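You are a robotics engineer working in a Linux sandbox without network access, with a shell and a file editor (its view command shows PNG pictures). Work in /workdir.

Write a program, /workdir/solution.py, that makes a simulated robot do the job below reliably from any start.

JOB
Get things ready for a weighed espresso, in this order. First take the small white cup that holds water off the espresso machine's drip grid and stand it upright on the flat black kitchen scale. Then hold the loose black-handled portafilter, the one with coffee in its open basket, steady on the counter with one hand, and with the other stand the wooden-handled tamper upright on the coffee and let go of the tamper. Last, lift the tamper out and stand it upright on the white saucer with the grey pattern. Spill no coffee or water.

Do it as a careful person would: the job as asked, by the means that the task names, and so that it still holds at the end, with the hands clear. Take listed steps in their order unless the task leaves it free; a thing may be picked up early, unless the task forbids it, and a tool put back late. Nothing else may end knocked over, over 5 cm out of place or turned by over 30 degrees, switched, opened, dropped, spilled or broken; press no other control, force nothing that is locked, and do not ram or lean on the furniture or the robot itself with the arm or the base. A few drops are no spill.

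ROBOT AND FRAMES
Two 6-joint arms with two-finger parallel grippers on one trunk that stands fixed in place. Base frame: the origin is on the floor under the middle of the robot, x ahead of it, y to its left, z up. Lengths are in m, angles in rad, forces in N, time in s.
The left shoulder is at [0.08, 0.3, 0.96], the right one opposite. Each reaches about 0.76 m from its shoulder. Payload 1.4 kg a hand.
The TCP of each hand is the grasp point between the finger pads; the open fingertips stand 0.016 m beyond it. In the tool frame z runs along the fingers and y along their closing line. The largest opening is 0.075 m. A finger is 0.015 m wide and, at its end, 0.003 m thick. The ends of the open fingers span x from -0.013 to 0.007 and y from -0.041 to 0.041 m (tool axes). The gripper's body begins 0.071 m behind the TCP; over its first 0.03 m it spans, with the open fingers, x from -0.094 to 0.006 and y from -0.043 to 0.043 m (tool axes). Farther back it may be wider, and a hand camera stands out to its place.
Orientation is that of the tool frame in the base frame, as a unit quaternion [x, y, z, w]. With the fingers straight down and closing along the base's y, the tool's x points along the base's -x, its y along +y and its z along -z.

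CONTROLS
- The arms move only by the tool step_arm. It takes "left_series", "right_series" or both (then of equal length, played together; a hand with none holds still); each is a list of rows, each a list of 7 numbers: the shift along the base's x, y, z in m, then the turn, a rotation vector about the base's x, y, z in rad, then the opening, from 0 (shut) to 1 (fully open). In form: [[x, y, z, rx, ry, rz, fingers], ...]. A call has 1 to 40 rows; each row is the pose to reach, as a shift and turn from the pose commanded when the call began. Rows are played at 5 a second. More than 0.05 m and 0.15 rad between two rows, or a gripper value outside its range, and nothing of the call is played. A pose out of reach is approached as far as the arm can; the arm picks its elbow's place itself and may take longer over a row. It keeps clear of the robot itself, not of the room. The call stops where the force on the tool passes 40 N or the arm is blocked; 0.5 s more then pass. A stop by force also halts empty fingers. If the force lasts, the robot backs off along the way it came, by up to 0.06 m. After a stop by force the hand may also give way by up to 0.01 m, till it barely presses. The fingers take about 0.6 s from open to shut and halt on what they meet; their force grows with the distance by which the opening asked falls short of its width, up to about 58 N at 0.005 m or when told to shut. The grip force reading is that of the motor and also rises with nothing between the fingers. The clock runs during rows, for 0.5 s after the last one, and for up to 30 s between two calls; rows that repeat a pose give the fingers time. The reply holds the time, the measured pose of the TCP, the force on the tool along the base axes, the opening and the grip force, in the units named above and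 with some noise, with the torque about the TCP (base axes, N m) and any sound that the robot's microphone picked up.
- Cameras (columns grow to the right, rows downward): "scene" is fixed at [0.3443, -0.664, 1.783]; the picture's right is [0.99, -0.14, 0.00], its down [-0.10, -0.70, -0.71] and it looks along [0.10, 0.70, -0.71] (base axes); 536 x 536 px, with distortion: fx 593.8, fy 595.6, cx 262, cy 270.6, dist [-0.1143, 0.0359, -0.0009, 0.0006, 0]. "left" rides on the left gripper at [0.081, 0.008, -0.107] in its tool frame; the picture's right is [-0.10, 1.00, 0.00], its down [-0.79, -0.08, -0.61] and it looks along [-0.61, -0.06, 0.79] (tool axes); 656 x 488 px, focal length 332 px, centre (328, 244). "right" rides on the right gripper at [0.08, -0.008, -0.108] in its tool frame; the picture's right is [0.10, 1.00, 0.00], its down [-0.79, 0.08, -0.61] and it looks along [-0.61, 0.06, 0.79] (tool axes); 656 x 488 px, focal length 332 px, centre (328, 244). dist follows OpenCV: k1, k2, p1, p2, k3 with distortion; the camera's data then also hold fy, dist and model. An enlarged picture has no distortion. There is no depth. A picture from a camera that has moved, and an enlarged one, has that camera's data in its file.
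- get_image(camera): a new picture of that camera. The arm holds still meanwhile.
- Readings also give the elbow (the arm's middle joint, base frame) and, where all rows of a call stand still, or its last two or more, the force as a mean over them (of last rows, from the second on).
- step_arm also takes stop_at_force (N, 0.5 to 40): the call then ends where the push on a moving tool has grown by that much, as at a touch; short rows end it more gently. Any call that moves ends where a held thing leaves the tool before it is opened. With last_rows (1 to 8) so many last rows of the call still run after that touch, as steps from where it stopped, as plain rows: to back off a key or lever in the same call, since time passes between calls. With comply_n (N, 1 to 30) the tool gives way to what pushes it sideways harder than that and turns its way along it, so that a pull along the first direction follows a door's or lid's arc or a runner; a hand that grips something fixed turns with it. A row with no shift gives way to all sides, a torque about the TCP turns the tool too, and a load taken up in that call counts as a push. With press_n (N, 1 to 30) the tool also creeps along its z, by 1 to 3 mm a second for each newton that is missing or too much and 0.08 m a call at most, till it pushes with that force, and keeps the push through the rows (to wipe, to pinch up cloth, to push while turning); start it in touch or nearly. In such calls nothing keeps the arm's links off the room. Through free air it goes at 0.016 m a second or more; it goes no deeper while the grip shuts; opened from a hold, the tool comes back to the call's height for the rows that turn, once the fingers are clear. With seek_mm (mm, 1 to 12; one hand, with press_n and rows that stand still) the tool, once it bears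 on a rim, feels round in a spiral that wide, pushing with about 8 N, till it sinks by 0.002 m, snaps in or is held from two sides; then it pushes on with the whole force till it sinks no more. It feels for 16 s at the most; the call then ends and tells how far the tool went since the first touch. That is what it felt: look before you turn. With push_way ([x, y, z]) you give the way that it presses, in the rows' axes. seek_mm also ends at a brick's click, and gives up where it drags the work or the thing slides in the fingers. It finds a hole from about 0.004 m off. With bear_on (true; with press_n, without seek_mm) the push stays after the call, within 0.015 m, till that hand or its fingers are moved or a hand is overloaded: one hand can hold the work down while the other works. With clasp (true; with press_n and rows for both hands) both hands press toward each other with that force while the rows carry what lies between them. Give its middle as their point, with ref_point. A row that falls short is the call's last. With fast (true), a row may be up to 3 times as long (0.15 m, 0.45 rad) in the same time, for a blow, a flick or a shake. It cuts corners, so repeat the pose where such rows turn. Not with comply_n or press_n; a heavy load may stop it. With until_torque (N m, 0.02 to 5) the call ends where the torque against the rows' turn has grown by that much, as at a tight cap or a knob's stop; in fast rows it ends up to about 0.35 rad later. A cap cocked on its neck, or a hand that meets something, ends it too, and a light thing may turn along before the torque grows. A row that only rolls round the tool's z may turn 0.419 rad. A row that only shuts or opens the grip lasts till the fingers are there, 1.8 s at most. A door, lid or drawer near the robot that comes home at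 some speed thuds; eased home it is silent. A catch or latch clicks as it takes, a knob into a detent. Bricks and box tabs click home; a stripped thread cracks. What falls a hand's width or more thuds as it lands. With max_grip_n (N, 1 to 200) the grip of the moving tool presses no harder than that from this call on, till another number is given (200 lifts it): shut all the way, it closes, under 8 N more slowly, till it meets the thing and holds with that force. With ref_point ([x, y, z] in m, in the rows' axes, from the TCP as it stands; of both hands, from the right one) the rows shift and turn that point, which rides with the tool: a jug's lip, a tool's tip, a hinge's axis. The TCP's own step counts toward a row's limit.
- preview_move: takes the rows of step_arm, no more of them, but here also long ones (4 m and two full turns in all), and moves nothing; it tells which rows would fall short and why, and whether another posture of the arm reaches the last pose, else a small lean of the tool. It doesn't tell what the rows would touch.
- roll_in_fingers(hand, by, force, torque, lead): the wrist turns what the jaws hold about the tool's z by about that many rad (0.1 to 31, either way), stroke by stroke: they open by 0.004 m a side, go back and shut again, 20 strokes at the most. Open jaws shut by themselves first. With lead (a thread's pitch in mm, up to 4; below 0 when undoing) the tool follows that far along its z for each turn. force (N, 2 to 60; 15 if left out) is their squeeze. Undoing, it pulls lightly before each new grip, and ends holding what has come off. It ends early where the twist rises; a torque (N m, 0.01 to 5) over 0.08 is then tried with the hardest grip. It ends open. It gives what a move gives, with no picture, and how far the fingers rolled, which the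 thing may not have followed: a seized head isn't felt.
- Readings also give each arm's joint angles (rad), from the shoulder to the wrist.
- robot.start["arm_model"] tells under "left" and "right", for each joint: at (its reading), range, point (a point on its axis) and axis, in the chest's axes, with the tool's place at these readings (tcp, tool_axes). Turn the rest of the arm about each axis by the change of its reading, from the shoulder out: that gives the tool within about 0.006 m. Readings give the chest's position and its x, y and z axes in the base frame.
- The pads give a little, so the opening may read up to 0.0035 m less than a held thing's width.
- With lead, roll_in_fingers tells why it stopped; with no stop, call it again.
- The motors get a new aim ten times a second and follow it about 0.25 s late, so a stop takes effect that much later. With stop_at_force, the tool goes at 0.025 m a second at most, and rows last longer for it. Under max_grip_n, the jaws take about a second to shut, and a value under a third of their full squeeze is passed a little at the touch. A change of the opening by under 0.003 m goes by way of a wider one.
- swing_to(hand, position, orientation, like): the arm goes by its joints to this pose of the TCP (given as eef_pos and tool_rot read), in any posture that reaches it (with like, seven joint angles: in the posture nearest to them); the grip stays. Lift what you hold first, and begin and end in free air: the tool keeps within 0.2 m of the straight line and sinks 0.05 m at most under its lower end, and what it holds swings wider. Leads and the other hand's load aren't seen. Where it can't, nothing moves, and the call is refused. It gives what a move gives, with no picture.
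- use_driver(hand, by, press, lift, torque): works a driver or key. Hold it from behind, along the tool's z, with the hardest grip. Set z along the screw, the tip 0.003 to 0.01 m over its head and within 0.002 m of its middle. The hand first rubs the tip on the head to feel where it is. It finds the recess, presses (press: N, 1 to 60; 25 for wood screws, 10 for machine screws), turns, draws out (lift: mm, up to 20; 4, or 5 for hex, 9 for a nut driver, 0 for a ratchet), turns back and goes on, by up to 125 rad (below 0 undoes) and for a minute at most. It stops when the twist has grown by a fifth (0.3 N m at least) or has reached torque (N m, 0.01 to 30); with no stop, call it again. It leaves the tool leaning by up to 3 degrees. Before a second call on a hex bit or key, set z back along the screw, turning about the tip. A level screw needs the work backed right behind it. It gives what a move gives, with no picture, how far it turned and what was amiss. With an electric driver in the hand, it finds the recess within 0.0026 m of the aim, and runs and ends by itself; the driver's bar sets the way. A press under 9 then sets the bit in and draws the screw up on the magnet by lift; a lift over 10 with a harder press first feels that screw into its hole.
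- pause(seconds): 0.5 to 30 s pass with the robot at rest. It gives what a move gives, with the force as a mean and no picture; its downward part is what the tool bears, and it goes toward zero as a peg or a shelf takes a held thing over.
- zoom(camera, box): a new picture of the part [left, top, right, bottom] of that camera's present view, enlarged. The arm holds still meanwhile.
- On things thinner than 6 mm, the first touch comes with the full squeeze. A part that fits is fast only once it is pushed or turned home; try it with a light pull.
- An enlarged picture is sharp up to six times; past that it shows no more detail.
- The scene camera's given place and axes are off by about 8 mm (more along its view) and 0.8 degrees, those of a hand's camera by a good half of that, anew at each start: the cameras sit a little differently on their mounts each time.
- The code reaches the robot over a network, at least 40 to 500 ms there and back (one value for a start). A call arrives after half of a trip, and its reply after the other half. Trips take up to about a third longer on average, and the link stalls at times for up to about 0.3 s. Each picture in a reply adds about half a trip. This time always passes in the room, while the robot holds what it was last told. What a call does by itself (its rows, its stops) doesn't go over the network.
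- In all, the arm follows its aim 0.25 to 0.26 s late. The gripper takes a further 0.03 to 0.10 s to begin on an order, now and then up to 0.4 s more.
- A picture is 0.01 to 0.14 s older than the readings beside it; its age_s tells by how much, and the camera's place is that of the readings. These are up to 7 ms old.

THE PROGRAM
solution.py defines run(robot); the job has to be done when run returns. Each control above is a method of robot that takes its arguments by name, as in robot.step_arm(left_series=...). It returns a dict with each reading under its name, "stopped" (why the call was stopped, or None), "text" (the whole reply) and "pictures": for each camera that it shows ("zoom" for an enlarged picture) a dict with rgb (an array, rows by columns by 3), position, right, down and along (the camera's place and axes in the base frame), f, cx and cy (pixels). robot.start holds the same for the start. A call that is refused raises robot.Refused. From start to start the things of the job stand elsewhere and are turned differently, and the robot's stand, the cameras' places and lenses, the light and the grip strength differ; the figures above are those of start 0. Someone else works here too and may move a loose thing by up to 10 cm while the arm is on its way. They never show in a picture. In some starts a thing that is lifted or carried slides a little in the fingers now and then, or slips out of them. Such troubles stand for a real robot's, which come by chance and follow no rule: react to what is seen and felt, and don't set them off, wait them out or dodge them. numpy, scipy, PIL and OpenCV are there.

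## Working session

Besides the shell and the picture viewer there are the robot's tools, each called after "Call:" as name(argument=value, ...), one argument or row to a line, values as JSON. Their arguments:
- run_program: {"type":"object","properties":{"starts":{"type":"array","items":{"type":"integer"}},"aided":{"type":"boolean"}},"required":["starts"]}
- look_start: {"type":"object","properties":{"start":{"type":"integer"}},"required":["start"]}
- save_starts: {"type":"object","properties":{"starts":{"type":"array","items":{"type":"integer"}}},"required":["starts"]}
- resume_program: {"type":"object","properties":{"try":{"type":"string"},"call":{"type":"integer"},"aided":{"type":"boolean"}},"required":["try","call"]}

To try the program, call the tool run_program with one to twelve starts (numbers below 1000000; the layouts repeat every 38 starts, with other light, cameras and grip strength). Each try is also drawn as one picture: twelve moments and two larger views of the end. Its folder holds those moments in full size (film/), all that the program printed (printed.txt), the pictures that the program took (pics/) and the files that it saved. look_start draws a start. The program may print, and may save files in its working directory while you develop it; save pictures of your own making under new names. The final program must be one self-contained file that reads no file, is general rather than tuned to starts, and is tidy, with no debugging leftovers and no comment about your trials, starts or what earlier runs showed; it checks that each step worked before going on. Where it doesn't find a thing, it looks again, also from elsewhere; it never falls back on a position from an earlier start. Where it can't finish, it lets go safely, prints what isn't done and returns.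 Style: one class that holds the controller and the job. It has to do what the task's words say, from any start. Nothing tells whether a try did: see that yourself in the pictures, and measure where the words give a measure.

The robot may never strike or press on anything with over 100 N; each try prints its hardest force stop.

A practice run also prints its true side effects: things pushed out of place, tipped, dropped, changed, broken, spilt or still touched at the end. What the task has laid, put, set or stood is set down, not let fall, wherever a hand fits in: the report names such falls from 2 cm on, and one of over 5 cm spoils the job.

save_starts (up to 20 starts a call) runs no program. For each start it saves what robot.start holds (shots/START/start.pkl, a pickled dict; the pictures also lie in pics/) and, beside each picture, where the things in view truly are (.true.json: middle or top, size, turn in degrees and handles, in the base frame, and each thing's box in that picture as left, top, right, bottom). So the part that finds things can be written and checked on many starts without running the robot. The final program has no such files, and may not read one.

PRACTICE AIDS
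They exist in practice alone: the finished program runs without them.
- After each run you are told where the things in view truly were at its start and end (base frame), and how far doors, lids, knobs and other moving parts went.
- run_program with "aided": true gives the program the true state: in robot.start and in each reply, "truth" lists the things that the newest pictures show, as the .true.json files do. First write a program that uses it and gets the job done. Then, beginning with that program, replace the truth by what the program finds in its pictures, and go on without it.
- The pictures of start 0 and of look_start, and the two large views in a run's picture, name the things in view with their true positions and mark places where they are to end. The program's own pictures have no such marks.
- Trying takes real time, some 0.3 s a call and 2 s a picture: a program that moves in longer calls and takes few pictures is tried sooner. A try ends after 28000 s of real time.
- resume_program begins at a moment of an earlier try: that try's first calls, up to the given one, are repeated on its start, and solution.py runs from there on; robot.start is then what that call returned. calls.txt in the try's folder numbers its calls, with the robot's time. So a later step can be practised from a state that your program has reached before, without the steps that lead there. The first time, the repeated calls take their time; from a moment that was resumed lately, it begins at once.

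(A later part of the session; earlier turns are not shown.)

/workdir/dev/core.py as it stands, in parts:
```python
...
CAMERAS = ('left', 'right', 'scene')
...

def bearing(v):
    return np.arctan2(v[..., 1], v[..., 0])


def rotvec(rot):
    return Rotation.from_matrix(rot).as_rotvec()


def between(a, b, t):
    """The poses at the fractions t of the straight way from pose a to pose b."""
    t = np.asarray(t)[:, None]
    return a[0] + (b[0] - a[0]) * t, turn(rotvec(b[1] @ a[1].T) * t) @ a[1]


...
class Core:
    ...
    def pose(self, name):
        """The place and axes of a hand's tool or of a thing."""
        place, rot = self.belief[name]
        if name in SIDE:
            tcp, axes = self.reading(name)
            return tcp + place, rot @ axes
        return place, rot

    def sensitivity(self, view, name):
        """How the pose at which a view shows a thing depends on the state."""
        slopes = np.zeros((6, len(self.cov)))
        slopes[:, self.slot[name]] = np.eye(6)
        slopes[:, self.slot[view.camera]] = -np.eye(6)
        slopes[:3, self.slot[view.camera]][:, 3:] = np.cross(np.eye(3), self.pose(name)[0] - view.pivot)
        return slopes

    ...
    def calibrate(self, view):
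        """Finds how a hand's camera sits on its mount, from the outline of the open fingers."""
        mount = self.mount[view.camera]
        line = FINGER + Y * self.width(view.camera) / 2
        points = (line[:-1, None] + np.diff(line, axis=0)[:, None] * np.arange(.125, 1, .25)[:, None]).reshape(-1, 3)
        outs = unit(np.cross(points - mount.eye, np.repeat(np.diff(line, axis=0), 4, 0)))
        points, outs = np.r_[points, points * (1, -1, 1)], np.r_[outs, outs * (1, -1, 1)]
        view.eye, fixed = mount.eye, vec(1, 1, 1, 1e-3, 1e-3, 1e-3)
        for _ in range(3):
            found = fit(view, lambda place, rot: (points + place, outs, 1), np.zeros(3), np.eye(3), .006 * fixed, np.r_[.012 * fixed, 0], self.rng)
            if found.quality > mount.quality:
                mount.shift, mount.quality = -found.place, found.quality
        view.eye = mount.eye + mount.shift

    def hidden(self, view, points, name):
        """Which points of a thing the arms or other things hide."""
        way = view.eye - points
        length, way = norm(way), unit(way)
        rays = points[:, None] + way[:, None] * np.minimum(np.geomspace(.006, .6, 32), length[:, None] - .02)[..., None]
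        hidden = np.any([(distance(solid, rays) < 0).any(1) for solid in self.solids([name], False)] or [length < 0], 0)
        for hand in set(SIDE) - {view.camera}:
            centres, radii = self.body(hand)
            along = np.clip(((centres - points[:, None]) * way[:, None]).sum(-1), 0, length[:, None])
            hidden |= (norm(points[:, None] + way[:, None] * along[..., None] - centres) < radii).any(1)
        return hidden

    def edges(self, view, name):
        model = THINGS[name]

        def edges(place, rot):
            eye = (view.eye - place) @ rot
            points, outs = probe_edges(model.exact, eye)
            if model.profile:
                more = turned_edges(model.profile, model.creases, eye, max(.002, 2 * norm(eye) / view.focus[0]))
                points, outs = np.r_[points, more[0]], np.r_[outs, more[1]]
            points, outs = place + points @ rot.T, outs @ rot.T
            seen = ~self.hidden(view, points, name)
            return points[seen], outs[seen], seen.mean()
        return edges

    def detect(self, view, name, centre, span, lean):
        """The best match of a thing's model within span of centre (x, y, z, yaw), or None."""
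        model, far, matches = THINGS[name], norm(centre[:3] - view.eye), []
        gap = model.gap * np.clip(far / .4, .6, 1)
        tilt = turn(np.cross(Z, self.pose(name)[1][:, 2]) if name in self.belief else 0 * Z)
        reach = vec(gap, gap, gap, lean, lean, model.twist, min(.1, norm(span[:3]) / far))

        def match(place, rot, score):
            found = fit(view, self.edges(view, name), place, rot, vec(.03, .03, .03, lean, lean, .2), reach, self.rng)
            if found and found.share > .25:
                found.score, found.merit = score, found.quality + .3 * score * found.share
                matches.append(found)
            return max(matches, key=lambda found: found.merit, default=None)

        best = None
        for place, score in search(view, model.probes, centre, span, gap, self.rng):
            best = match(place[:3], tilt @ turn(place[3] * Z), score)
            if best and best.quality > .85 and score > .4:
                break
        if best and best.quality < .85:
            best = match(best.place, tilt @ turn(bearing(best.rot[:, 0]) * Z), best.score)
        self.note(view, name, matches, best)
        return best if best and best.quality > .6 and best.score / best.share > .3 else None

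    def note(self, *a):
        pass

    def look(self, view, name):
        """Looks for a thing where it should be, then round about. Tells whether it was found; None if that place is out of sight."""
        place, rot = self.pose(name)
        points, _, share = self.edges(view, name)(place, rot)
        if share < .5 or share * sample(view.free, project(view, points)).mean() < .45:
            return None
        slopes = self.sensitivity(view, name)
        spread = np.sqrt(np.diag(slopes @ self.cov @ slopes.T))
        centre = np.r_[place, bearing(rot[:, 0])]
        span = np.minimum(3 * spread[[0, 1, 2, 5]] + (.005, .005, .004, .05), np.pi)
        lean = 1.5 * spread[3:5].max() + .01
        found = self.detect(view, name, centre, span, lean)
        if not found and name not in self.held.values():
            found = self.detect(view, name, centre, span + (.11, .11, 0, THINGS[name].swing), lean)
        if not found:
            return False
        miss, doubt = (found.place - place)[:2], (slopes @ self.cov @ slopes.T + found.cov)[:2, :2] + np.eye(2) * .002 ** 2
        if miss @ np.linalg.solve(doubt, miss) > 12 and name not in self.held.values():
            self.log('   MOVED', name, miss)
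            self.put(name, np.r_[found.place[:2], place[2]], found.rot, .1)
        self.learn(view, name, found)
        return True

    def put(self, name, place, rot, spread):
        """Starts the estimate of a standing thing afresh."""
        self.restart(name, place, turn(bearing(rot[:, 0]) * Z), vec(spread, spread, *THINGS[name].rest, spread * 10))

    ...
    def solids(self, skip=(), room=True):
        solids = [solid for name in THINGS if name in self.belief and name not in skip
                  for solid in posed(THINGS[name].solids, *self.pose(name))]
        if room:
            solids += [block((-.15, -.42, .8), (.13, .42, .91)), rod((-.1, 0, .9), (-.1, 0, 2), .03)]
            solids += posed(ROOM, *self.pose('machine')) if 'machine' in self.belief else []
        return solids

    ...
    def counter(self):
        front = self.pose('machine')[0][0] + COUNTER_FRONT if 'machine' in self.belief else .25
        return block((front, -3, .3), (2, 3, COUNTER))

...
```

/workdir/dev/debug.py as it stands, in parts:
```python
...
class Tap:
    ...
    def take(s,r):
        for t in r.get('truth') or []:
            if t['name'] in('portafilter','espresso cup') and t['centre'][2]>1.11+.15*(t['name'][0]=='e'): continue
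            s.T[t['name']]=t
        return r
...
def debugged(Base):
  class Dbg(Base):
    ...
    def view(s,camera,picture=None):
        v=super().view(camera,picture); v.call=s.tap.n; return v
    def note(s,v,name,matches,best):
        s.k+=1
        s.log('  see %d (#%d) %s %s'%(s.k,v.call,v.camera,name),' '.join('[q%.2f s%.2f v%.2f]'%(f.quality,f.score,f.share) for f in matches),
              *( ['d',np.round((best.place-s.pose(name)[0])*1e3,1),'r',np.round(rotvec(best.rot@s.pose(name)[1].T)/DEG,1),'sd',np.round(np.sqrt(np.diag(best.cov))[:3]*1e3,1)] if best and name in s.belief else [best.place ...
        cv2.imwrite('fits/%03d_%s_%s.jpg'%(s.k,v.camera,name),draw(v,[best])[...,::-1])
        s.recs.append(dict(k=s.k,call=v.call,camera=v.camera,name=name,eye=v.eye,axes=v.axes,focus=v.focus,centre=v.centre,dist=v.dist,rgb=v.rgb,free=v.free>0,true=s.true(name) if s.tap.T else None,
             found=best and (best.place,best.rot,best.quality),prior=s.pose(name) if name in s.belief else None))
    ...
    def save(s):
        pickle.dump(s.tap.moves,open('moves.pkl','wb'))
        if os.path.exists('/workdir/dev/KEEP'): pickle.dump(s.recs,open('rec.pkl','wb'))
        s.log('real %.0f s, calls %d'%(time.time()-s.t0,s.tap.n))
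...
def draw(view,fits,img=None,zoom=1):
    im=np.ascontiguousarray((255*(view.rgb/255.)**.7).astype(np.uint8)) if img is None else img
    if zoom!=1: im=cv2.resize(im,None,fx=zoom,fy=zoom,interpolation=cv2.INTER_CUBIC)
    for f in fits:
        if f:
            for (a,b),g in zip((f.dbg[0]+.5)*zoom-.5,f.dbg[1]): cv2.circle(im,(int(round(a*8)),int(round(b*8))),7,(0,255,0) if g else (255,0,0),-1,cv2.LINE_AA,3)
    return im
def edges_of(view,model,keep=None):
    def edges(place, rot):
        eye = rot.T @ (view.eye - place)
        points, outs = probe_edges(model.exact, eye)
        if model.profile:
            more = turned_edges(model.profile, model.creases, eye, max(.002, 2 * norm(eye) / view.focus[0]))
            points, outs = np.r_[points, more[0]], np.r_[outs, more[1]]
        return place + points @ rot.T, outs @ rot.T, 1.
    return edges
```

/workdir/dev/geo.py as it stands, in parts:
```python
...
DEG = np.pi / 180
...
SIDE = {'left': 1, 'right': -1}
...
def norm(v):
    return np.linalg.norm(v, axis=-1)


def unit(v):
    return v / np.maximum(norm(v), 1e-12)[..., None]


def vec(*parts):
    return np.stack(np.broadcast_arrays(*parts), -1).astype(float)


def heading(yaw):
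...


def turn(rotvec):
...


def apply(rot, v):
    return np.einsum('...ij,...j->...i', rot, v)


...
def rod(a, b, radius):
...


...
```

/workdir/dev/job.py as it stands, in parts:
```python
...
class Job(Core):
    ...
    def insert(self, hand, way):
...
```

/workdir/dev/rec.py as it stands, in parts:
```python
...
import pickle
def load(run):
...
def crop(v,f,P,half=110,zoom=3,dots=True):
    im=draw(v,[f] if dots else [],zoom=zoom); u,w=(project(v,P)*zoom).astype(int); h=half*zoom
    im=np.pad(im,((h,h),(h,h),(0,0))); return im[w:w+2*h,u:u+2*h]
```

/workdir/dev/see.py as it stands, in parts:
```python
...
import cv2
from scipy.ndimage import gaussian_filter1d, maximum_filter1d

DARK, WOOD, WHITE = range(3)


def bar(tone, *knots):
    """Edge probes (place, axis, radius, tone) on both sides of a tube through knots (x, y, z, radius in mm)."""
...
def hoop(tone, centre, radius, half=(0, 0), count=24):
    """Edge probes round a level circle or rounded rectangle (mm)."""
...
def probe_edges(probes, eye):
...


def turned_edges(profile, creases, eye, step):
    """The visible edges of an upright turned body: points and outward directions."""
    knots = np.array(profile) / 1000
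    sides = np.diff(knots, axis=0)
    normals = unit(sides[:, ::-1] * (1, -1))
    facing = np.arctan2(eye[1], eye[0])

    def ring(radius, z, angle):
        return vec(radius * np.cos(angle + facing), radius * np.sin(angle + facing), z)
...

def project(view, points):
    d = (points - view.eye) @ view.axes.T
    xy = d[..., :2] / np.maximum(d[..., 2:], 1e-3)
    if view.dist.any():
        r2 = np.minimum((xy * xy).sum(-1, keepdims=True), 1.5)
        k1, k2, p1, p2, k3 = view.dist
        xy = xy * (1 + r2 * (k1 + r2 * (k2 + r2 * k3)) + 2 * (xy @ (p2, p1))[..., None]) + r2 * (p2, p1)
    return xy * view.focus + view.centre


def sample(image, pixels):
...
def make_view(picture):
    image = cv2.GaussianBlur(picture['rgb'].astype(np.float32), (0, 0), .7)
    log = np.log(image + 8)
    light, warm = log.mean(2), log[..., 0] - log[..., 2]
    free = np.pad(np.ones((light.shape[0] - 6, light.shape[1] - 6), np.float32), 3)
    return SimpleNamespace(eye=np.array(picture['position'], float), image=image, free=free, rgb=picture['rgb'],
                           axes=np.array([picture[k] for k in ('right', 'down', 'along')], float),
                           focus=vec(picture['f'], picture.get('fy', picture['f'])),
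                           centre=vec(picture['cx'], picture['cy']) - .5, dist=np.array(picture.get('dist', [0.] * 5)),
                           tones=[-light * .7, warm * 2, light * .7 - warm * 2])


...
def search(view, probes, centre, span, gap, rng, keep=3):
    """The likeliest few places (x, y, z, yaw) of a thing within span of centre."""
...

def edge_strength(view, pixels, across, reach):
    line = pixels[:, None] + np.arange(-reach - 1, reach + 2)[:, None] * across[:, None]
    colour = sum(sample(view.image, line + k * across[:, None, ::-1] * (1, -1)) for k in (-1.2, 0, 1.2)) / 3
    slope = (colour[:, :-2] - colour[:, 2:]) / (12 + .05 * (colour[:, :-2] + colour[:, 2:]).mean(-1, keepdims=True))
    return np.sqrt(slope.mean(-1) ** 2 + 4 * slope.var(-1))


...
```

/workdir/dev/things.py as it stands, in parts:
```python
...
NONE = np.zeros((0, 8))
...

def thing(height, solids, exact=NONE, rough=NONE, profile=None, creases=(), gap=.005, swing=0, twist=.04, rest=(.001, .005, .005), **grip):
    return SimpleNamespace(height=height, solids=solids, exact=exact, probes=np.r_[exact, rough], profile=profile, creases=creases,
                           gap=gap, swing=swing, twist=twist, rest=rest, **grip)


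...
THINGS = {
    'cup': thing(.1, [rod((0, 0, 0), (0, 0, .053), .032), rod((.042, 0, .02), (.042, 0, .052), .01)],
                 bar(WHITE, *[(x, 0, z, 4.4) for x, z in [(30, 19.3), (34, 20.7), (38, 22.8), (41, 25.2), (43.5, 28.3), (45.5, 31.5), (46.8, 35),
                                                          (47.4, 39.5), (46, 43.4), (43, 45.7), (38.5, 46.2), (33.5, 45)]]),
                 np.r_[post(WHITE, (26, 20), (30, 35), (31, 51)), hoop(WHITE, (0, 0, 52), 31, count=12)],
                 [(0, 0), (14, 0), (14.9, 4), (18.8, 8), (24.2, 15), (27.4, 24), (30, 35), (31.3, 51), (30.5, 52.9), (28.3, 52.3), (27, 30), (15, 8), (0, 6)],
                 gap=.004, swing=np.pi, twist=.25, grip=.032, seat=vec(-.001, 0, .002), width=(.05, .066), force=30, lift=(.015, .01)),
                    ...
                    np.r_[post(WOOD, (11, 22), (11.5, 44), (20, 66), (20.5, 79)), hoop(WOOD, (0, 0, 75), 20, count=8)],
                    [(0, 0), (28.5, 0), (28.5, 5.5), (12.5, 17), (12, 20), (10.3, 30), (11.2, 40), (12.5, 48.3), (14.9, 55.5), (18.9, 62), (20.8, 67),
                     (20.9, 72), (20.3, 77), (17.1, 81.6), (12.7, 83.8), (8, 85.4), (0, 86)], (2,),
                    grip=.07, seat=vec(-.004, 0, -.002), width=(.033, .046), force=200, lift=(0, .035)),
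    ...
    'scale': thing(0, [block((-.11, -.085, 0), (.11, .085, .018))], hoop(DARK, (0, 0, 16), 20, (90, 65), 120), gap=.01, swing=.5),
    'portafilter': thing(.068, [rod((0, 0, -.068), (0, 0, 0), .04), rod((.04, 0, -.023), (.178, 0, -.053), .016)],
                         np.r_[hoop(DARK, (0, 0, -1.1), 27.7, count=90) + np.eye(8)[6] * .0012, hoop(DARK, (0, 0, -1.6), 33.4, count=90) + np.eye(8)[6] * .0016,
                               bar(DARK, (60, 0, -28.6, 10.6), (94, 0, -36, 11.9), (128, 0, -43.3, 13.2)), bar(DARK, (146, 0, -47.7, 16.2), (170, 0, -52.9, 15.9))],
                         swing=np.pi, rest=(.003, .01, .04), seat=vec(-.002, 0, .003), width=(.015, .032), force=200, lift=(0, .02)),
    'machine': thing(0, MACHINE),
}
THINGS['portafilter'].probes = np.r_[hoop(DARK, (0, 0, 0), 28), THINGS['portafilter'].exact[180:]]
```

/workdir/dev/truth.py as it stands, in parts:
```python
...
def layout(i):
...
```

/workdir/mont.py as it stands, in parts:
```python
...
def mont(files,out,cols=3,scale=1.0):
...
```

```bash
cd /workdir; cp -r dev /tmp/dev_old1; python3 - <<'E'
s=open('dev/see.py').read()
a=s.index('def turned_edges'); b=s.index('def project')
s=s[:a]+'''def turned(profile, creases=(), origin=(0, 0, 0), lean=0):
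    """A turned body: its profile (radius and height in mm), the knots that show as creases, and its axis."""
    section = cv2.fillPoly(np.zeros((700, 320), np.uint8), [np.rint(np.array(profile) * 4 + (0, 300)).astype(np.int32)], 1)
    return SimpleNamespace(knots=np.array(profile) / 1000, creases=creases, section=section, origin=vec(*origin) / 1000, axes=turn(lean * Y))


def inside(body, points):
    points = (points - body.origin) @ body.axes * 4000
    return body.section[np.clip(points[..., 2] + 300.5, 0, 699).astype(int), np.minimum(norm(points[..., :2]) + .5, 319).astype(int)]


def turned_edges(body, eye, step):
    """Points on the outline and the creases of a turned body, and their outward directions."""
    eye, sides = (eye - body.origin) @ body.axes, np.diff(body.knots, axis=0)
    normals = unit(sides[:, ::-1] * (1, -1))

    def ring(radius, z, angle):
        return vec(radius * np.cos(angle + bearing(eye)), radius * np.sin(angle + bearing(eye)), z)

    points, outs = [], []
    for i, (knot, side, normal) in enumerate(zip(body.knots, sides, normals)):
        graze = (normal @ knot - normal[1] * eye[2]) / (normal[0] * norm(eye[:2]) + 1e-12)
        if abs(graze) < 1 and normal[0] > 0:
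            count = round(norm(side) / step)
            along = knot + side * ((np.arange(count) + .5) / count)[:, None]
            for angle in np.arccos(graze), -np.arccos(graze):
                points.append(ring(*along.T, angle))
                outs.append(np.tile(ring(*normal, angle), (count, 1)))
        if i and knot[0]:
            angle = np.linspace(0, 2 * np.pi, int(2 * np.pi * knot[0] / step), endpoint=False)
            at, before, after = ring(*knot, angle), ring(*normals[i - 1], angle), ring(*normal, angle)
            to_eye = unit(eye - at)
            lit = (before * to_eye).sum(1), (after * to_eye).sum(1)
            keep = (lit[0] * lit[1] < 0) & (normals[i - 1] @ side < 0) | (np.minimum(*lit) > .15) & (i in body.creases)
            points.append(at[keep])
            outs.append(unit(np.cross(ring(1, 0, angle + np.pi / 2), to_eye))[keep])
    return body.origin + np.concatenate(points) @ body.axes.T, np.concatenate(outs) @ body.axes.T


def outline(model, eye, step):
    """The edges of a thing that an eye sees, in the thing's frame."""
    parts = [probe_edges(model.exact, eye)] + [turned_edges(body, eye, step) for body in model.bodies]
    points, outs = map(np.concatenate, zip(*parts))
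    rays = points[:, None] + unit(eye - points)[:, None] * np.r_[.002:.07:.0015, .07:.2:.004][:, None]
    seen = np.ones(len(points), bool)
    for body in model.bodies:
        seen &= ~(inside(body, rays + outs[:, None] * 5e-4).any(1) & inside(body, rays - outs[:, None] * 5e-4).any(1))
    return points[seen], outs[seen]


'''+s[b:]
a=s.index('def edge_strength')
s=s[:a]+'''def edge_strength(slope):
    """One figure for a step in colour; a change of hue counts more than one of brightness."""
    return np.sqrt(slope.mean(-1) ** 2 + 4 * slope.var(-1))


def edge_maps(view):
    """For three widths of blur and eight directions: how clearly an edge runs near each pixel."""
    if not view.maps:
        image = cv2.GaussianBlur(view.image, (0, 0), .8)
        dx, dy = (cv2.Sobel(image, -1, *way) / (48 + .4 * image.mean(2, keepdims=True)) for way in ((1, 0), (0, 1)))
        xx, yy, both = edge_strength(dx) ** 2, edge_strength(dy) ** 2, edge_strength(dx + dy) ** 2
        maps = [((c * c * xx + s * s * yy + c * s * (both - xx - yy)) / (xx + yy + 1e-9)) ** 4 * (1 - .04 / (xx + yy + .04))
                for c, s, _ in heading(np.arange(8) * np.pi / 8).astype(np.float32)]
        for blur in BLURS:
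            disc = cv2.getStructuringElement(cv2.MORPH_ELLIPSE, (2 * blur + 1,) * 2)
            wide = [cv2.GaussianBlur(cv2.dilate(layer, disc), (0, 0), blur / 2) for layer in maps]
            view.maps.append(np.where(view.free > 0, [layer - .4 * cv2.blur(layer, (41, 41)) for layer in wide], np.float32(.25)))
    return view.maps


def linearise(view, points, outs, centre):
    """The pixels of edge points, their normals, their weights, and how a small shift and turn moves them along those."""
    pixels = project(view, points)
    across = unit(project(view, points + 1e-4 * outs) - pixels)
    ways = [*np.eye(3), *(np.cross(axis, points - centre) for axis in np.eye(3))]
    slopes = np.stack([((project(view, points + 1e-5 * way) - pixels) * across).sum(1) / 1e-5 for way in ways], 1)
    weights = (abs(across @ across.T) > .92).sum(1) ** -.5
    return pixels, across, weights / weights.sum(), slopes


def align(view, points, outs, centre, cov, rng, keep=3):
    """The best few shifts and turns about a centre, as likely as cov tells, that lay edge points on the picture's edges."""
    some = rng.permutation(len(points))[:120]
    points = points[some]
    _, across, weights, slopes = linearise(view, points, outs[some], centre)
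    kinds, stiffness = np.rint(bearing(across) * 8 / np.pi).astype(int) % 8, np.linalg.inv(cov)
    trials = rng.multivariate_normal(np.zeros(6), cov, 3000) * rng.uniform(.3, 1.6, (3000, 1))
    for maps, blur, parents in zip(edge_maps(view), BLURS, (40, 16, keep)):
        near = np.linalg.inv(stiffness + slopes.T * weights @ slopes * 6 / blur ** 2)
        for last in False, True:
            pixels = project(view, points + trials[:, None, :3] + np.cross(trials[:, None, 3:], points - centre))
            u, v = np.moveaxis(np.clip(pixels + .5, 0, np.array(maps.shape[:0:-1]) - 1).astype(int), -1, 0)
            order = np.argsort(.004 * (trials @ stiffness * trials).sum(1) - maps[kinds, v, u] @ weights)
            trials, best = trials[order[:600]], []
            while len(trials) and len(best) < parents:
                best.append(trials[0])
                trials = trials[((trials - trials[0]) @ slopes.T) ** 2 @ weights > max(blur, 2) ** 2 / 2]
            trials = (np.array(best)[:, None] + rng.multivariate_normal(np.zeros(6), near, (len(best), 30)) * (np.arange(30) > 0)[:, None]).reshape(-1, 6)
    return best


def fit(view, edges, place, rot, spread):
    """Lays a model exactly on the edges near it. edges(place, rot) gives its points, their outward directions and the share in sight."""
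    moved = np.zeros(6)
    for _ in range(3):
        points, outs, share = edges(place, rot)
        if len(points) < 15:
            return None
        pixels, across, weights, slopes = linearise(view, points, outs, place)
        line = pixels[:, None] + np.arange(-5, 6)[:, None] * across[:, None]
        colour = sum(sample(view.image, line + k * across[:, None, ::-1] * (1, -1)) for k in (-2.4, -1.2, 0, 1.2, 2.4)) / 5
        strength = edge_strength((colour[:, :-2] - colour[:, 2:]) / (12 + .1 * colour[:, 1:-1].mean(-1, keepdims=True)))
        peaks = (strength[:, 1:-1] >= strength[:, :-2]) & (strength[:, 1:-1] > strength[:, 2:])
        rows, at = np.arange(len(points)), (np.sqrt(strength[:, 1:-1]) * peaks * np.exp(-np.arange(-3, 4) ** 2 / 12)).argmax(1)
        a, b, c = (strength[rows, at + k] for k in range(3))
        offsets = at - 3 + np.clip(.5 * (a - c) / np.minimum(a - 2 * b + c, -1e-6), -.5, .5)
        trust, step = peaks[rows, at] * b ** 2 / (b ** 2 + .06), np.zeros(6)
        slack = .7 + .00025 * view.focus[0] / norm(points - view.eye)
        for _ in range(5):
            weighed = slopes.T * trust / (slack ** 2 + (offsets - slopes @ step) ** 2) / 5
            step = np.linalg.solve(weighed @ slopes + np.diag(spread ** -2.), weighed @ offsets - moved / spread ** 2)
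        moved, place, rot = moved + step, place + step[:3], turn(step[3:]) @ rot
    good = (trust > .3) & (abs(offsets - slopes @ step) < slack)
    return SimpleNamespace(place=place, rot=rot, quality=good @ weights, share=share,
                           cov=np.linalg.inv(weighed @ slopes + np.diag(vec(.1, .1, .1, 1, 1, 1) ** -2)),
                           dbg=(pixels + across * (slopes @ step)[:, None], good, offsets - slopes @ step, points, across))
'''
s=s.replace("from scipy.ndimage import gaussian_filter1d, maximum_filter1d\n","").replace("DARK, WOOD, WHITE = range(3)\n","DARK, WOOD, WHITE = range(3)\nBLURS = 7, 3, 1\n")
s=s.replace("image=image, free=free, rgb","image=image, free=free, maps=[], rgb")
open('dev/see.py','w').write(s)

s=open('dev/core.py').read()
a=s.index('def bearing'); b=s.index('def between')
mv=s[a:b]; s=s[:a]+s[b:]
open('dev/core.py','w').write(s)
g=open('dev/geo.py').read()
g=g.replace('def apply(',mv+'def apply(')
open('dev/geo.py','w').write(g)

s=open('dev/things.py').read()
s=s.replace("profile=None, creases=(), gap","bodies=(), gap").replace("profile=profile, creases=creases,","bodies=bodies,")
s=s.replace("[(0, 0), (14, 0), (14.9, 4), (18.8, 8), (24.2, 15), (27.4, 24), (30, 35), (31.3, 51), (30.5, 52.9), (28.3, 52.3), (27, 30), (15, 8), (0, 6)],",
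 "[turned([(0, 0), (14, 0), (14.9, 4), (18.8, 8), (24.2, 15), (27.4, 24), (30, 35), (31.3, 51), (30.5, 52.9), (28.3, 52.3), (27, 30), (15, 8), (0, 6)])],")
s=s.replace("[(0, 0), (28.5, 0)","[turned([(0, 0), (28.5, 0)").replace("(0, 86)], (2,),","(0, 86)], (2,))],")
a=s.index("    'portafilter': thing"); b=s.index("                         swing=np.pi, rest")
s=s[:a]+'''    'portafilter': thing(.068, [rod((0, 0, -.068), (0, 0, 0), .04), rod((.04, 0, -.023), (.178, 0, -.053), .016)], NONE,
                         np.r_[hoop(DARK, (0, 0, 0), 28), bar(DARK, (60, 0, -28.6, 10.6), (128, 0, -43.3, 13.2), (146, 0, -47.7, 16.2), (170, 0, -52.9, 15.9))],
                         [turned([(0, -36), (20, -34), (32, -25), (34.5, -19), (35, -1.6), (34.3, -.3), (30, 0), (28.9, -.8), (28.9, -18), (0, -18)], (7,)),
                          turned([(0, -59), (10.5, -59), (13.7, 22), (16.2, 25), (16, 56), (14, 60), (0, 61)], (), (117, 0, -40.9), 102.1 * DEG)],
'''+s[b:]
s=s[:s.index("THINGS['portafilter'].probes")]
open('dev/things.py','w').write(s)

s=open('dev/core.py').read()
a=s.index('    def edges(self'); b=s.index('    def put(')
s=s[:a]+'''    def edges(self, view, name):
        def edges(place, rot):
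            points, outs = outline(THINGS[name], (view.eye - place) @ rot, max(.002, 2 * norm(view.eye - place) / view.focus[0]))
            points, outs = place + points @ rot.T, outs @ rot.T
            seen = (sample(view.free, project(view, points)) > .99) & ~self.hidden(view, points, name)
            return points[seen], outs[seen], seen.mean()
        return edges

    def match(self, view, name, place, rot, cov):
        """The best fit of a thing's model near a pose, or None. Its merit falls with its distance from that pose."""
        edges, matches = self.edges(view, name), []
        points, outs, _ = edges(place, rot)
        for step in align(view, points, outs, place, cov, self.rng) if len(points) > 15 else []:
            found = fit(view, edges, place + step[:3], turn(step[3:]) @ rot, 2 * np.sqrt(np.diag(cov)))
            if found and found.share > .3:
                step = np.r_[found.place - place, rotvec(found.rot @ rot.T)]
                found.merit = found.quality - .008 * step @ np.linalg.solve(cov + found.cov, step)
                matches.append(found)
        best = max(matches, key=lambda found: found.merit, default=None)
        self.note(view, name, matches, best)
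        return best

    def detect(self, view, name, centre, span):
        """The best match of a thing's colours and edges within span of centre (x, y, z, yaw), or None."""
        model, best = THINGS[name], None
        gap = model.gap * np.clip(norm(centre[:3] - view.eye) / .4, .6, 1)
        tilt = np.sqrt(np.diag(self.cov)[self.slot[view.camera]][3:5].max()) + .01
        for place, score in search(view, model.probes, centre, span, gap, self.rng):
            ray = place[:3] - view.eye
            cov = np.diag(vec(.005, .005, .005, tilt, tilt, model.twist) ** 2)
            cov[:3, :3] += np.outer(ray, ray) * min(.05, norm(span[:3]) / norm(ray) / 2) ** 2 * (view.camera in SIDE)
            found = score > .2 and self.match(view, name, place[:3], turn(place[3] * Z), cov)
            if found and found.quality > .65 and score > .3 * found.share:
                found.merit += .4 * score
                best = max(best or found, found, key=lambda found: found.merit)
                if found.merit > 1.05:
                    break
        return best

    def note(self, *a):
        pass

    def look(self, view, name, about=False):
        """Looks for a thing where it should be, and if asked round about. Tells whether it was found; None if that place is out of sight."""
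        place, rot = self.pose(name)
        if self.edges(view, name)(place, rot)[2] < .45:
            return None
        slopes = self.sensitivity(view, name)
        cov = slopes @ self.cov @ slopes.T + np.diag(vec(.002, .002, .002, .015, .015, .03) ** 2)
        found = self.match(view, name, place, rot, cov * 1.5)
        if not found or found.quality < .8:
            loose = vec(.008, .008, .008, .15, .15, .15) if name in self.held.values() else vec(.01, .01, .003, .02, .02, THINGS[name].twist * 2)
            wider = self.match(view, name, place, rot, cov * 1.5 + np.diag(loose ** 2))
            if wider and (not found or wider.quality > found.quality + .08):
                found = wider
        if about and (not found or found.quality < .7):
            span = np.r_[3 * np.sqrt(np.diag(cov))[:3] + (.1, .1, 0), THINGS[name].swing]
            found = self.detect(view, name, np.r_[place, bearing(rot[:, 0])], span) or found
        if not found or found.quality < .55:
            return False
        miss = np.r_[found.place - place, rotvec(found.rot @ rot.T)]
        if miss @ np.linalg.solve(cov + found.cov, miss) > 16:
            if found.quality < .65:
                return False
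            self.log('   MOVED', name, miss)
            at = self.slot[name]
            self.cov[at, at] += np.diag((2 * miss * (1 if name in self.held.values() else vec(1, 1, 0, 0, 0, 1))) ** 2)
        self.learn(view, name, found)
        return True

'''+s[b:]
a=s.index("        view.eye, fixed ="); b=s.index("            if found.quality > mount.quality")
s=s[:a]+'''        view.eye, fixed = mount.eye, vec(.005, .005, .005, 1e-5, 1e-5, 1e-5)
        for step in align(view, points, outs, np.zeros(3), np.diag(fixed ** 2), self.rng):
            found = fit(view, lambda place, rot: (points + place, outs, 1), step[:3], np.eye(3), fixed)
'''+s[b:]
s=s.replace("for solid in self.solids([name], False)] or [length < 0], 0)","for solid in [self.counter(), *self.solids([name], False)]], 0)")
open('dev/core.py','w').write(s)

s=open('dev/debug.py').read()
s=s.replace("'[q%.2f s%.2f v%.2f]'%(f.quality,f.score,f.share)","'[q%.2f v%.2f]'%(f.quality,f.share)")
s=s[:s.index('def edges_of')]
open('dev/debug.py','w').write(s)
E
cat > dev/offline.py <<'E'
"Runs look() again on recorded views."
from rec import *
from truth import layout
import sys; sys.path.insert(0,'/workdir')
from mont import mont
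class Stub(Core):
    def __init__(s,start,seed=0):
        s.rng=np.random.default_rng(seed); s.belief={'machine':(layout(start%38)['o']+(.783,.07,.905),np.eye(3))}; s.held=dict.fromkeys(SIDE)
        s.slot = {name: slice(6 * i, 6 * i + 6) for i, name in enumerate([*CAMERAS, *THINGS])}; s.cov=np.eye(len(s.slot)*6)*1e-8
    def body(s,hand): return np.full((1,3),9.),np.array([.01])
    def log(s,*a): pass
    def note(s,v,name,matches,best): s.matches,s.best=matches,best
    def learn(s,v,name,found): s.found=found
    def again(s,r,sd=.005,noise=0,about=False,prior=None):
        p,R=prior or r['prior']; n=r['name']; v=r['v']; v.pivot=v.eye; s.found=s.best=None
        s.belief[n]=p+s.rng.normal(0,noise,3),R; s.cov[s.slot[n],s.slot[n]]=np.diag(vec(sd,sd,sd,.03,.03,THINGS[n].twist)**2)
        return s.look(v,n,about)
E
cat > /tmp/t1.py <<'E'
import sys; sys.path.insert(0,'/workdir/dev')
from offline import *
name=sys.argv[1]; ims=[]
for run in sys.argv[2:]:
  last=None
  for r in load(run):
    if r['name']!=name or r['camera']=='scene' or r['call']==last: continue
    last=r['call']; out=[]; P=[]; t=time.time(); B=None
    for seed in range(4):
        S=Stub(int(run.split('start')[1]),seed); f=S.again(r,.008,.003); b=S.found or S.best
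        if b: out.append('%.2f%s'%(b.quality,' ' if f else '!')); P.append(b.place); B=b
    if B:
        print(run,r['k'],*out,'sd',np.round(np.std(P,0)*1e3,1),'d',np.round((np.mean(P,0)-r['prior'][0])*1e3),'%.1fs'%((time.time()-t)/4))
        im=crop(r['v'],B,B.place+B.rot@vec(*{'portafilter':(.08,0,-.03)}.get(name,(0,0,.025))),int(90*(1+(name=='portafilter'))),2-(name=='portafilter')).copy(); cv2.putText(im,str(r['k']),(5,20),0,.7,(255,255,0),2); ims.append(im)
    else: print(run,r['k'],'out of sight')
mont(ims[:28],'/tmp/a.png',7,.75)
E
python3 /tmp/t1.py cup 016_start0 016_start10
```

```text
016_start0 10 0.80  0.80  0.79  0.81  sd [0.1 0.  0. ] d [-17. -14.  17.] 0.7s
016_start0 11 0.86  0.86  0.86  0.86  sd [0.1 0.  0. ] d [-2.  1. -1.] 0.4s
016_start0 12 0.89  0.91  0.89  0.90  sd [0. 0. 0.] d [ 1.  5. -1.] 0.4s
016_start0 13 0.68  0.68  0.68  0.69  sd [0.2 0.1 0.1] d [ 3. -0.  1.] 0.8s
016_start0 15 0.89  0.88  0.88  0.90  sd [0.  0.1 0. ] d [ 5. -1.  3.] 0.4s
016_start0 16 0.91  0.88  0.88  0.89  sd [0.  0.1 0. ] d [ 0.  1. -1.] 0.4s
016_start0 17 0.90  0.91  0.91  0.89  sd [0.  0.1 0. ] d [ 0. -0. -0.] 0.5s
016_start0 18 0.83  0.83  0.87  0.83  sd [0.5 0.  0.2] d [-2. -3.  0.] 0.5s
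016_start0 19 0.85  0.85  0.87  0.89  sd [0.2 0.  0. ] d [ 3.  4. -1.] 0.4s
016_start0 20 0.77  0.78  0.77  0.78  sd [0.7 0.  0.3] d [ 3.  1. -1.] 0.9s
016_start0 21 0.84  0.83  0.84  0.83  sd [0.  0.1 0. ] d [ 4.  1. -0.] 0.5s
016_start0 22 0.82  0.78  0.83  0.85  sd [0.3 0.4 0.1] d [10. -0.  2.] 0.5s
016_start0 24 0.52! 0.56  0.56  0.54! sd [2.8 2.1 1.2] d [ 5. -5. 12.] 0.9s
016_start10 10 0.80  0.80  0.81  0.81  sd [0.1 0.  0. ] d [ 4. -2. -8.] 0.4s
016_start10 11 0.83  0.83  0.83  0.83  sd [0.2 0.  0.1] d [-1. -2. -1.] 0.6s
016_start10 12 0.81  0.81  0.80  0.84  sd [0.5 0.4 0.4] d [ 3. -2.  1.] 0.5s
016_start10 13 0.92  sd [0. 0. 0.] d [7. 1. 1.] 0.3s
016_start10 14 out of sight
016_start10 15 0.89  0.91  sd [0.2 0.2 0.1] d [5. 4. 1.] 0.3s
016_start10 17 0.69  0.69  0.70  0.68  sd [1.4 1.  1.4] d [ -3. -18.  13.] 1.0s
016_start10 18 0.74  0.76  0.74  0.74  sd [0.8 0.4 0.7] d [-3.  7. -3.] 0.9s
016_start10 19 0.87  0.84  0.87  0.87  sd [1.2 0.1 0.6] d [ 4. -3. -6.] 0.6s
016_start10 20 0.90  0.91  0.91  0.91  sd [0. 0. 0.] d [ 4. -0. -4.] 0.4s
016_start10 22 0.97  0.97  0.94  0.96  sd [0.1 0.2 0.2] d [ 2. -2. -4.] 0.4s
016_start10 23 0.92  0.89  0.89  0.90  sd [0.  0.  0.1] d [ 5.  0. -4.] 0.4s
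016_start10 24 0.97  0.93  0.97  0.97  sd [0.  0.1 0.1] d [ 4.  0. -5.] 0.4s
016_start10 25 0.73  0.73  0.74  0.84  sd [2.  0.1 1.4] d [ 6.  1. -7.] 0.8s
```

View /tmp/a.png

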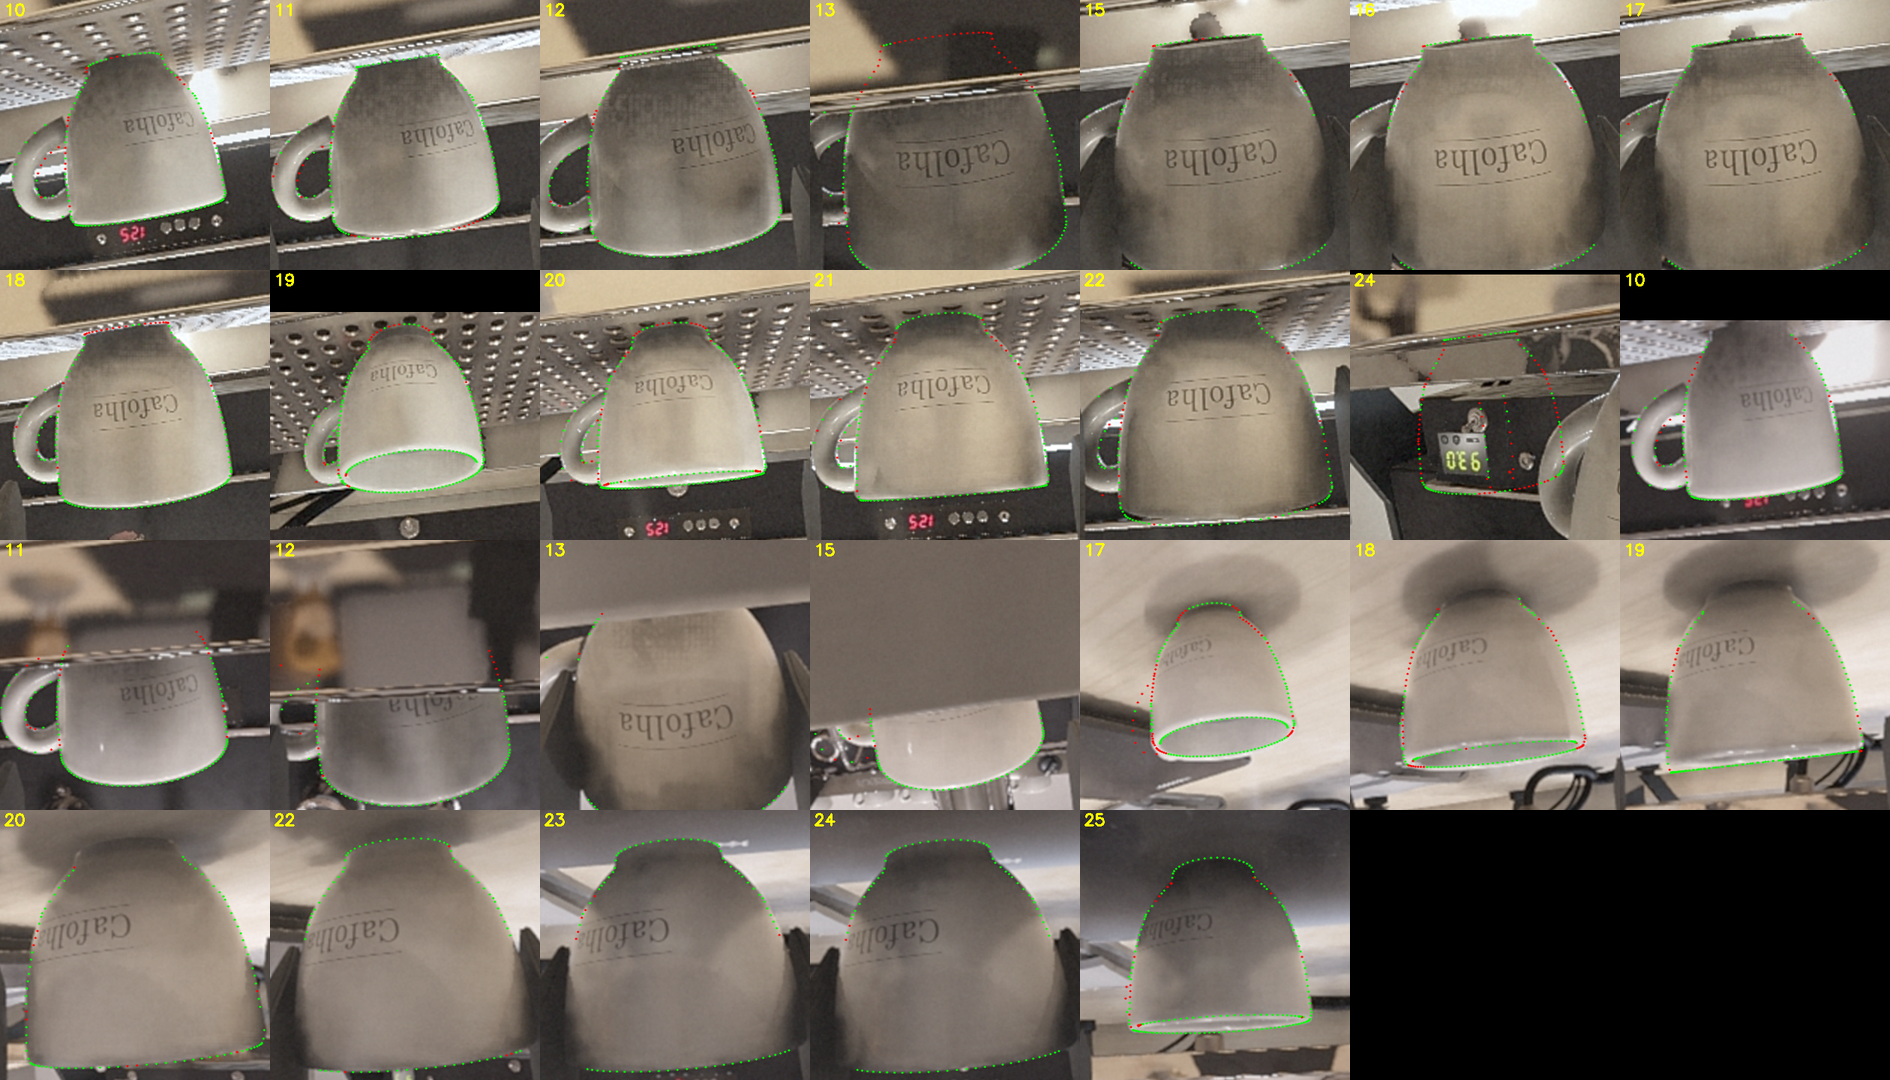

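```bash
cd /workdir; sed -i "s/found.quality < .55/found.quality < .62/; s/            if found.quality < .65:/            if found.quality < .7:/" dev/core.py; sed -i 's/mont(ims\[:28\],.*/mont(ims[:28],"\/tmp\/a.png",6,.85)/' /tmp/t1.py; python3 /tmp/t1.py portafilter 010_start0 010_start10 016_start10
```

```text
010_start0 3 0.67  0.67  0.69  0.66  sd [2.1 1.5 1.4] d [21. -7. -8.] 0.9s
010_start0 7 0.70  0.70  0.68  0.68  sd [1.9 1.5 1.4] d [13. 10. -5.] 0.9s
010_start0 13 0.80  0.77  0.77  0.78  sd [0.1 0.2 0.2] d [  3. -16.  19.] 1.0s
010_start0 14 0.70  0.65  0.72  0.69  sd [1.5 0.5 0.7] d [ -8.  -1. -12.] 1.0s
010_start0 15 0.74  0.74  0.73  0.74  sd [0.  0.1 0.1] d [-2. 12. -3.] 1.0s
010_start0 16 0.63  0.68  0.67  0.66  sd [1.8 1.5 0.7] d [-0. -8.  5.] 1.0s
010_start0 17 0.71  0.71  0.71  0.71  sd [0. 0. 0.] d [-0.  8.  4.] 1.1s
010_start0 18 0.72  0.72  0.71  0.73  sd [0.4 0.4 0.2] d [2. 1. 5.] 0.9s
010_start0 19 0.76  0.69  0.69  0.71  sd [0.4 0.3 0.7] d [ 2. -2. -0.] 0.9s
010_start10 3 0.70  0.68  0.68  0.69  sd [0.2 0.1 0.1] d [ 9. -7. -9.] 0.7s
010_start10 7 0.77  0.75  0.74  0.74  sd [0.1 0.1 0.1] d [ 13.  13. -14.] 0.7s
010_start10 13 0.67  0.70  0.69  0.67  sd [0.7 0.5 0.3] d [ 1. -1.  0.] 0.8sTraceback (most recent call last):
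  File "/tmp/t1.py", line 14, in <module>
    im=crop(r['v'],B,B.place+B.rot@vec(*{'portafilter':(.08,0,-.03)}.get(name,(0,0,.025))),int(90*(1+(name=='portafilter'))),2-(name=='portafilter')).copy(); cv2.putText(im,str(r['k']),(5,20),0,.7,(255,255,0),2); ims.append(im)
                                                                                                                                                              ~~~~~~~~~~~^^^^^^^^^^^^^^^^^^^^^^^^^^^^^^^^^^^^^^^^^^
cv2.error: OpenCV(4.12.0) :-1: error: (-5:Bad argument) in function 'putText'
> Overload resolution failed:
>  - Layout of the output array img is incompatible with cv::Mat
>  - Expected Ptr<cv::UMat> for argument 'img'
```

View /tmp/a.png

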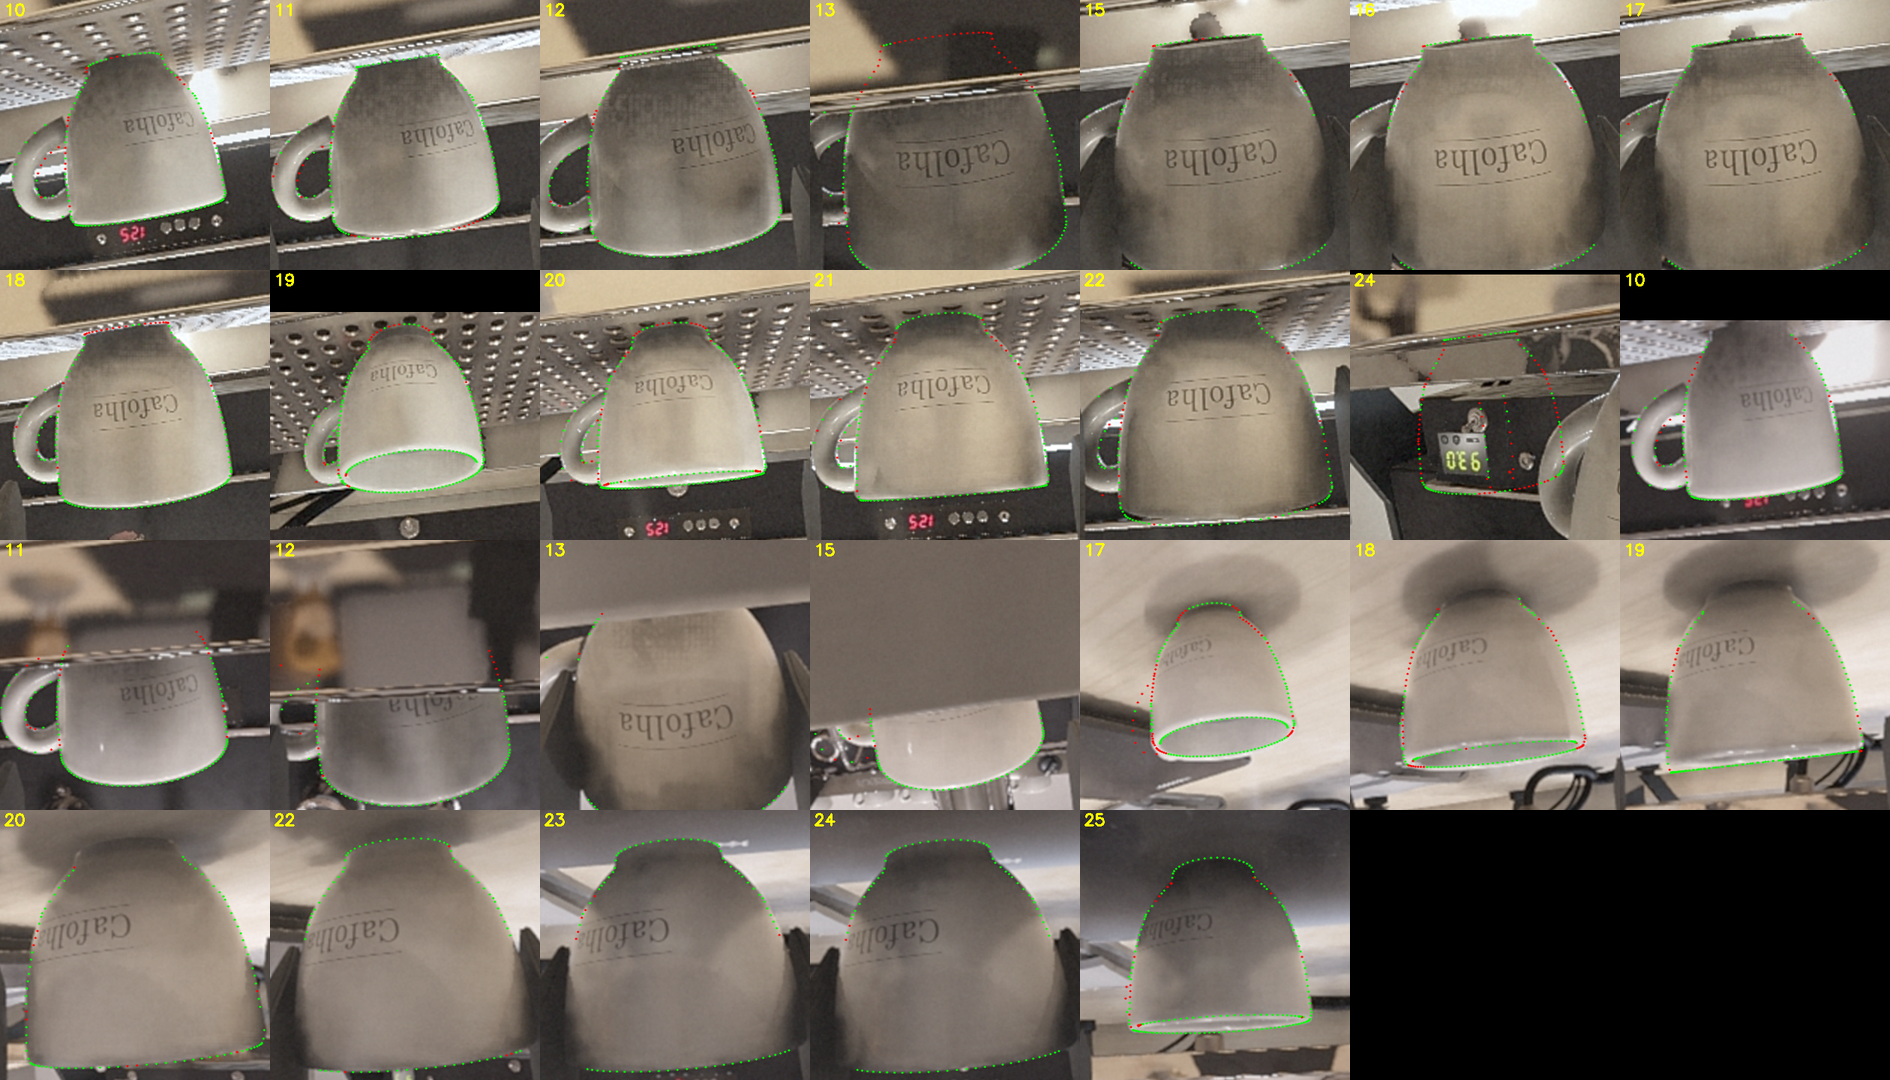

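```bash
cd /workdir; sed -i 's/    im=np.pad(im,((h,h),(h,h),(0,0))); return/    u=min(max(u,0),im.shape[1]); w=min(max(w,0),im.shape[0]); im=np.pad(im,((h,h),(h,h),(0,0))); return/' dev/rec.py
cat > /tmp/l3.py <<'E'
import sys; sys.path.insert(0,'/workdir/dev')
from offline import *
ims=[]; keep=[]
for run,ks in (('010_start0',(13,14,15,16,17,18,19)),('010_start10',(13,14,15,16)),('016_start10',(27,36,37,39,40))):
    R={r['k']:r for r in load(run)}
    for k in ks:
        r=R[k]; S=Stub(int(run.split('start')[1])); pr=None
        if run[:3]=='016': pr=(vec(.514,-.011,.973),turn(172*DEG*Z))
        S.again(r,.02 if pr else .008,0,prior=pr); b=S.found or S.best
        print(run,k,'%.2f'%b.quality,b.place); keep.append((run,k,b.place,b.rot))
        if (run[-2:],k) in(('t0',13),('t0',16),('t0',19),('10',14),('10',37),('10',36),('10',40),('10',39)):
            im=draw(r['v'],[b],zoom=3); P=b.dbg[0]*3; lo=np.maximum(P.min(0)-20,0).astype(int); hi=(P.max(0)+20).astype(int)
            im=im[lo[1]:hi[1],lo[0]:hi[0]][::-1,::-1]; f=min(480/im.shape[1],480/im.shape[0]); ims.append(cv2.resize(im,None,fx=f,fy=f,interpolation=cv2.INTER_AREA))
pickle.dump(keep,open('/tmp/pf.pkl','wb'))
mont(ims,'/tmp/a.png',4,1)
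E
python3 /tmp/l3.py
```

```text
010_start0 13 0.79 [ 0.5136 -0.0176  0.9922]
010_start0 14 0.70 [ 0.5011 -0.0039  0.9617]
010_start0 15 0.73 [0.5087 0.0086 0.9699]
010_start0 16 0.65 [ 0.5119 -0.0125  0.9768]
010_start0 17 0.70 [0.5102 0.0047 0.9769]
010_start0 18 0.70 [ 0.5121 -0.0016  0.978 ]
010_start0 19 0.72 [ 0.5115 -0.0054  0.9727]
010_start10 13 0.70 [ 0.5175 -0.0125  0.9719]
010_start10 14 0.72 [ 0.5131 -0.0104  0.9723]
010_start10 15 0.75 [ 0.5196 -0.0089  0.9695]
010_start10 16 0.73 [ 0.5174 -0.0124  0.9741]
016_start10 27 0.65 [ 0.5091 -0.0115  0.9586]
016_start10 36 0.70 [ 0.5244 -0.0024  0.9728]
016_start10 37 0.80 [ 0.5301 -0.01    0.9783]
016_start10 39 0.79 [ 0.5286 -0.0117  0.9715]
016_start10 40 0.72 [ 0.5285 -0.0165  0.9646]
```

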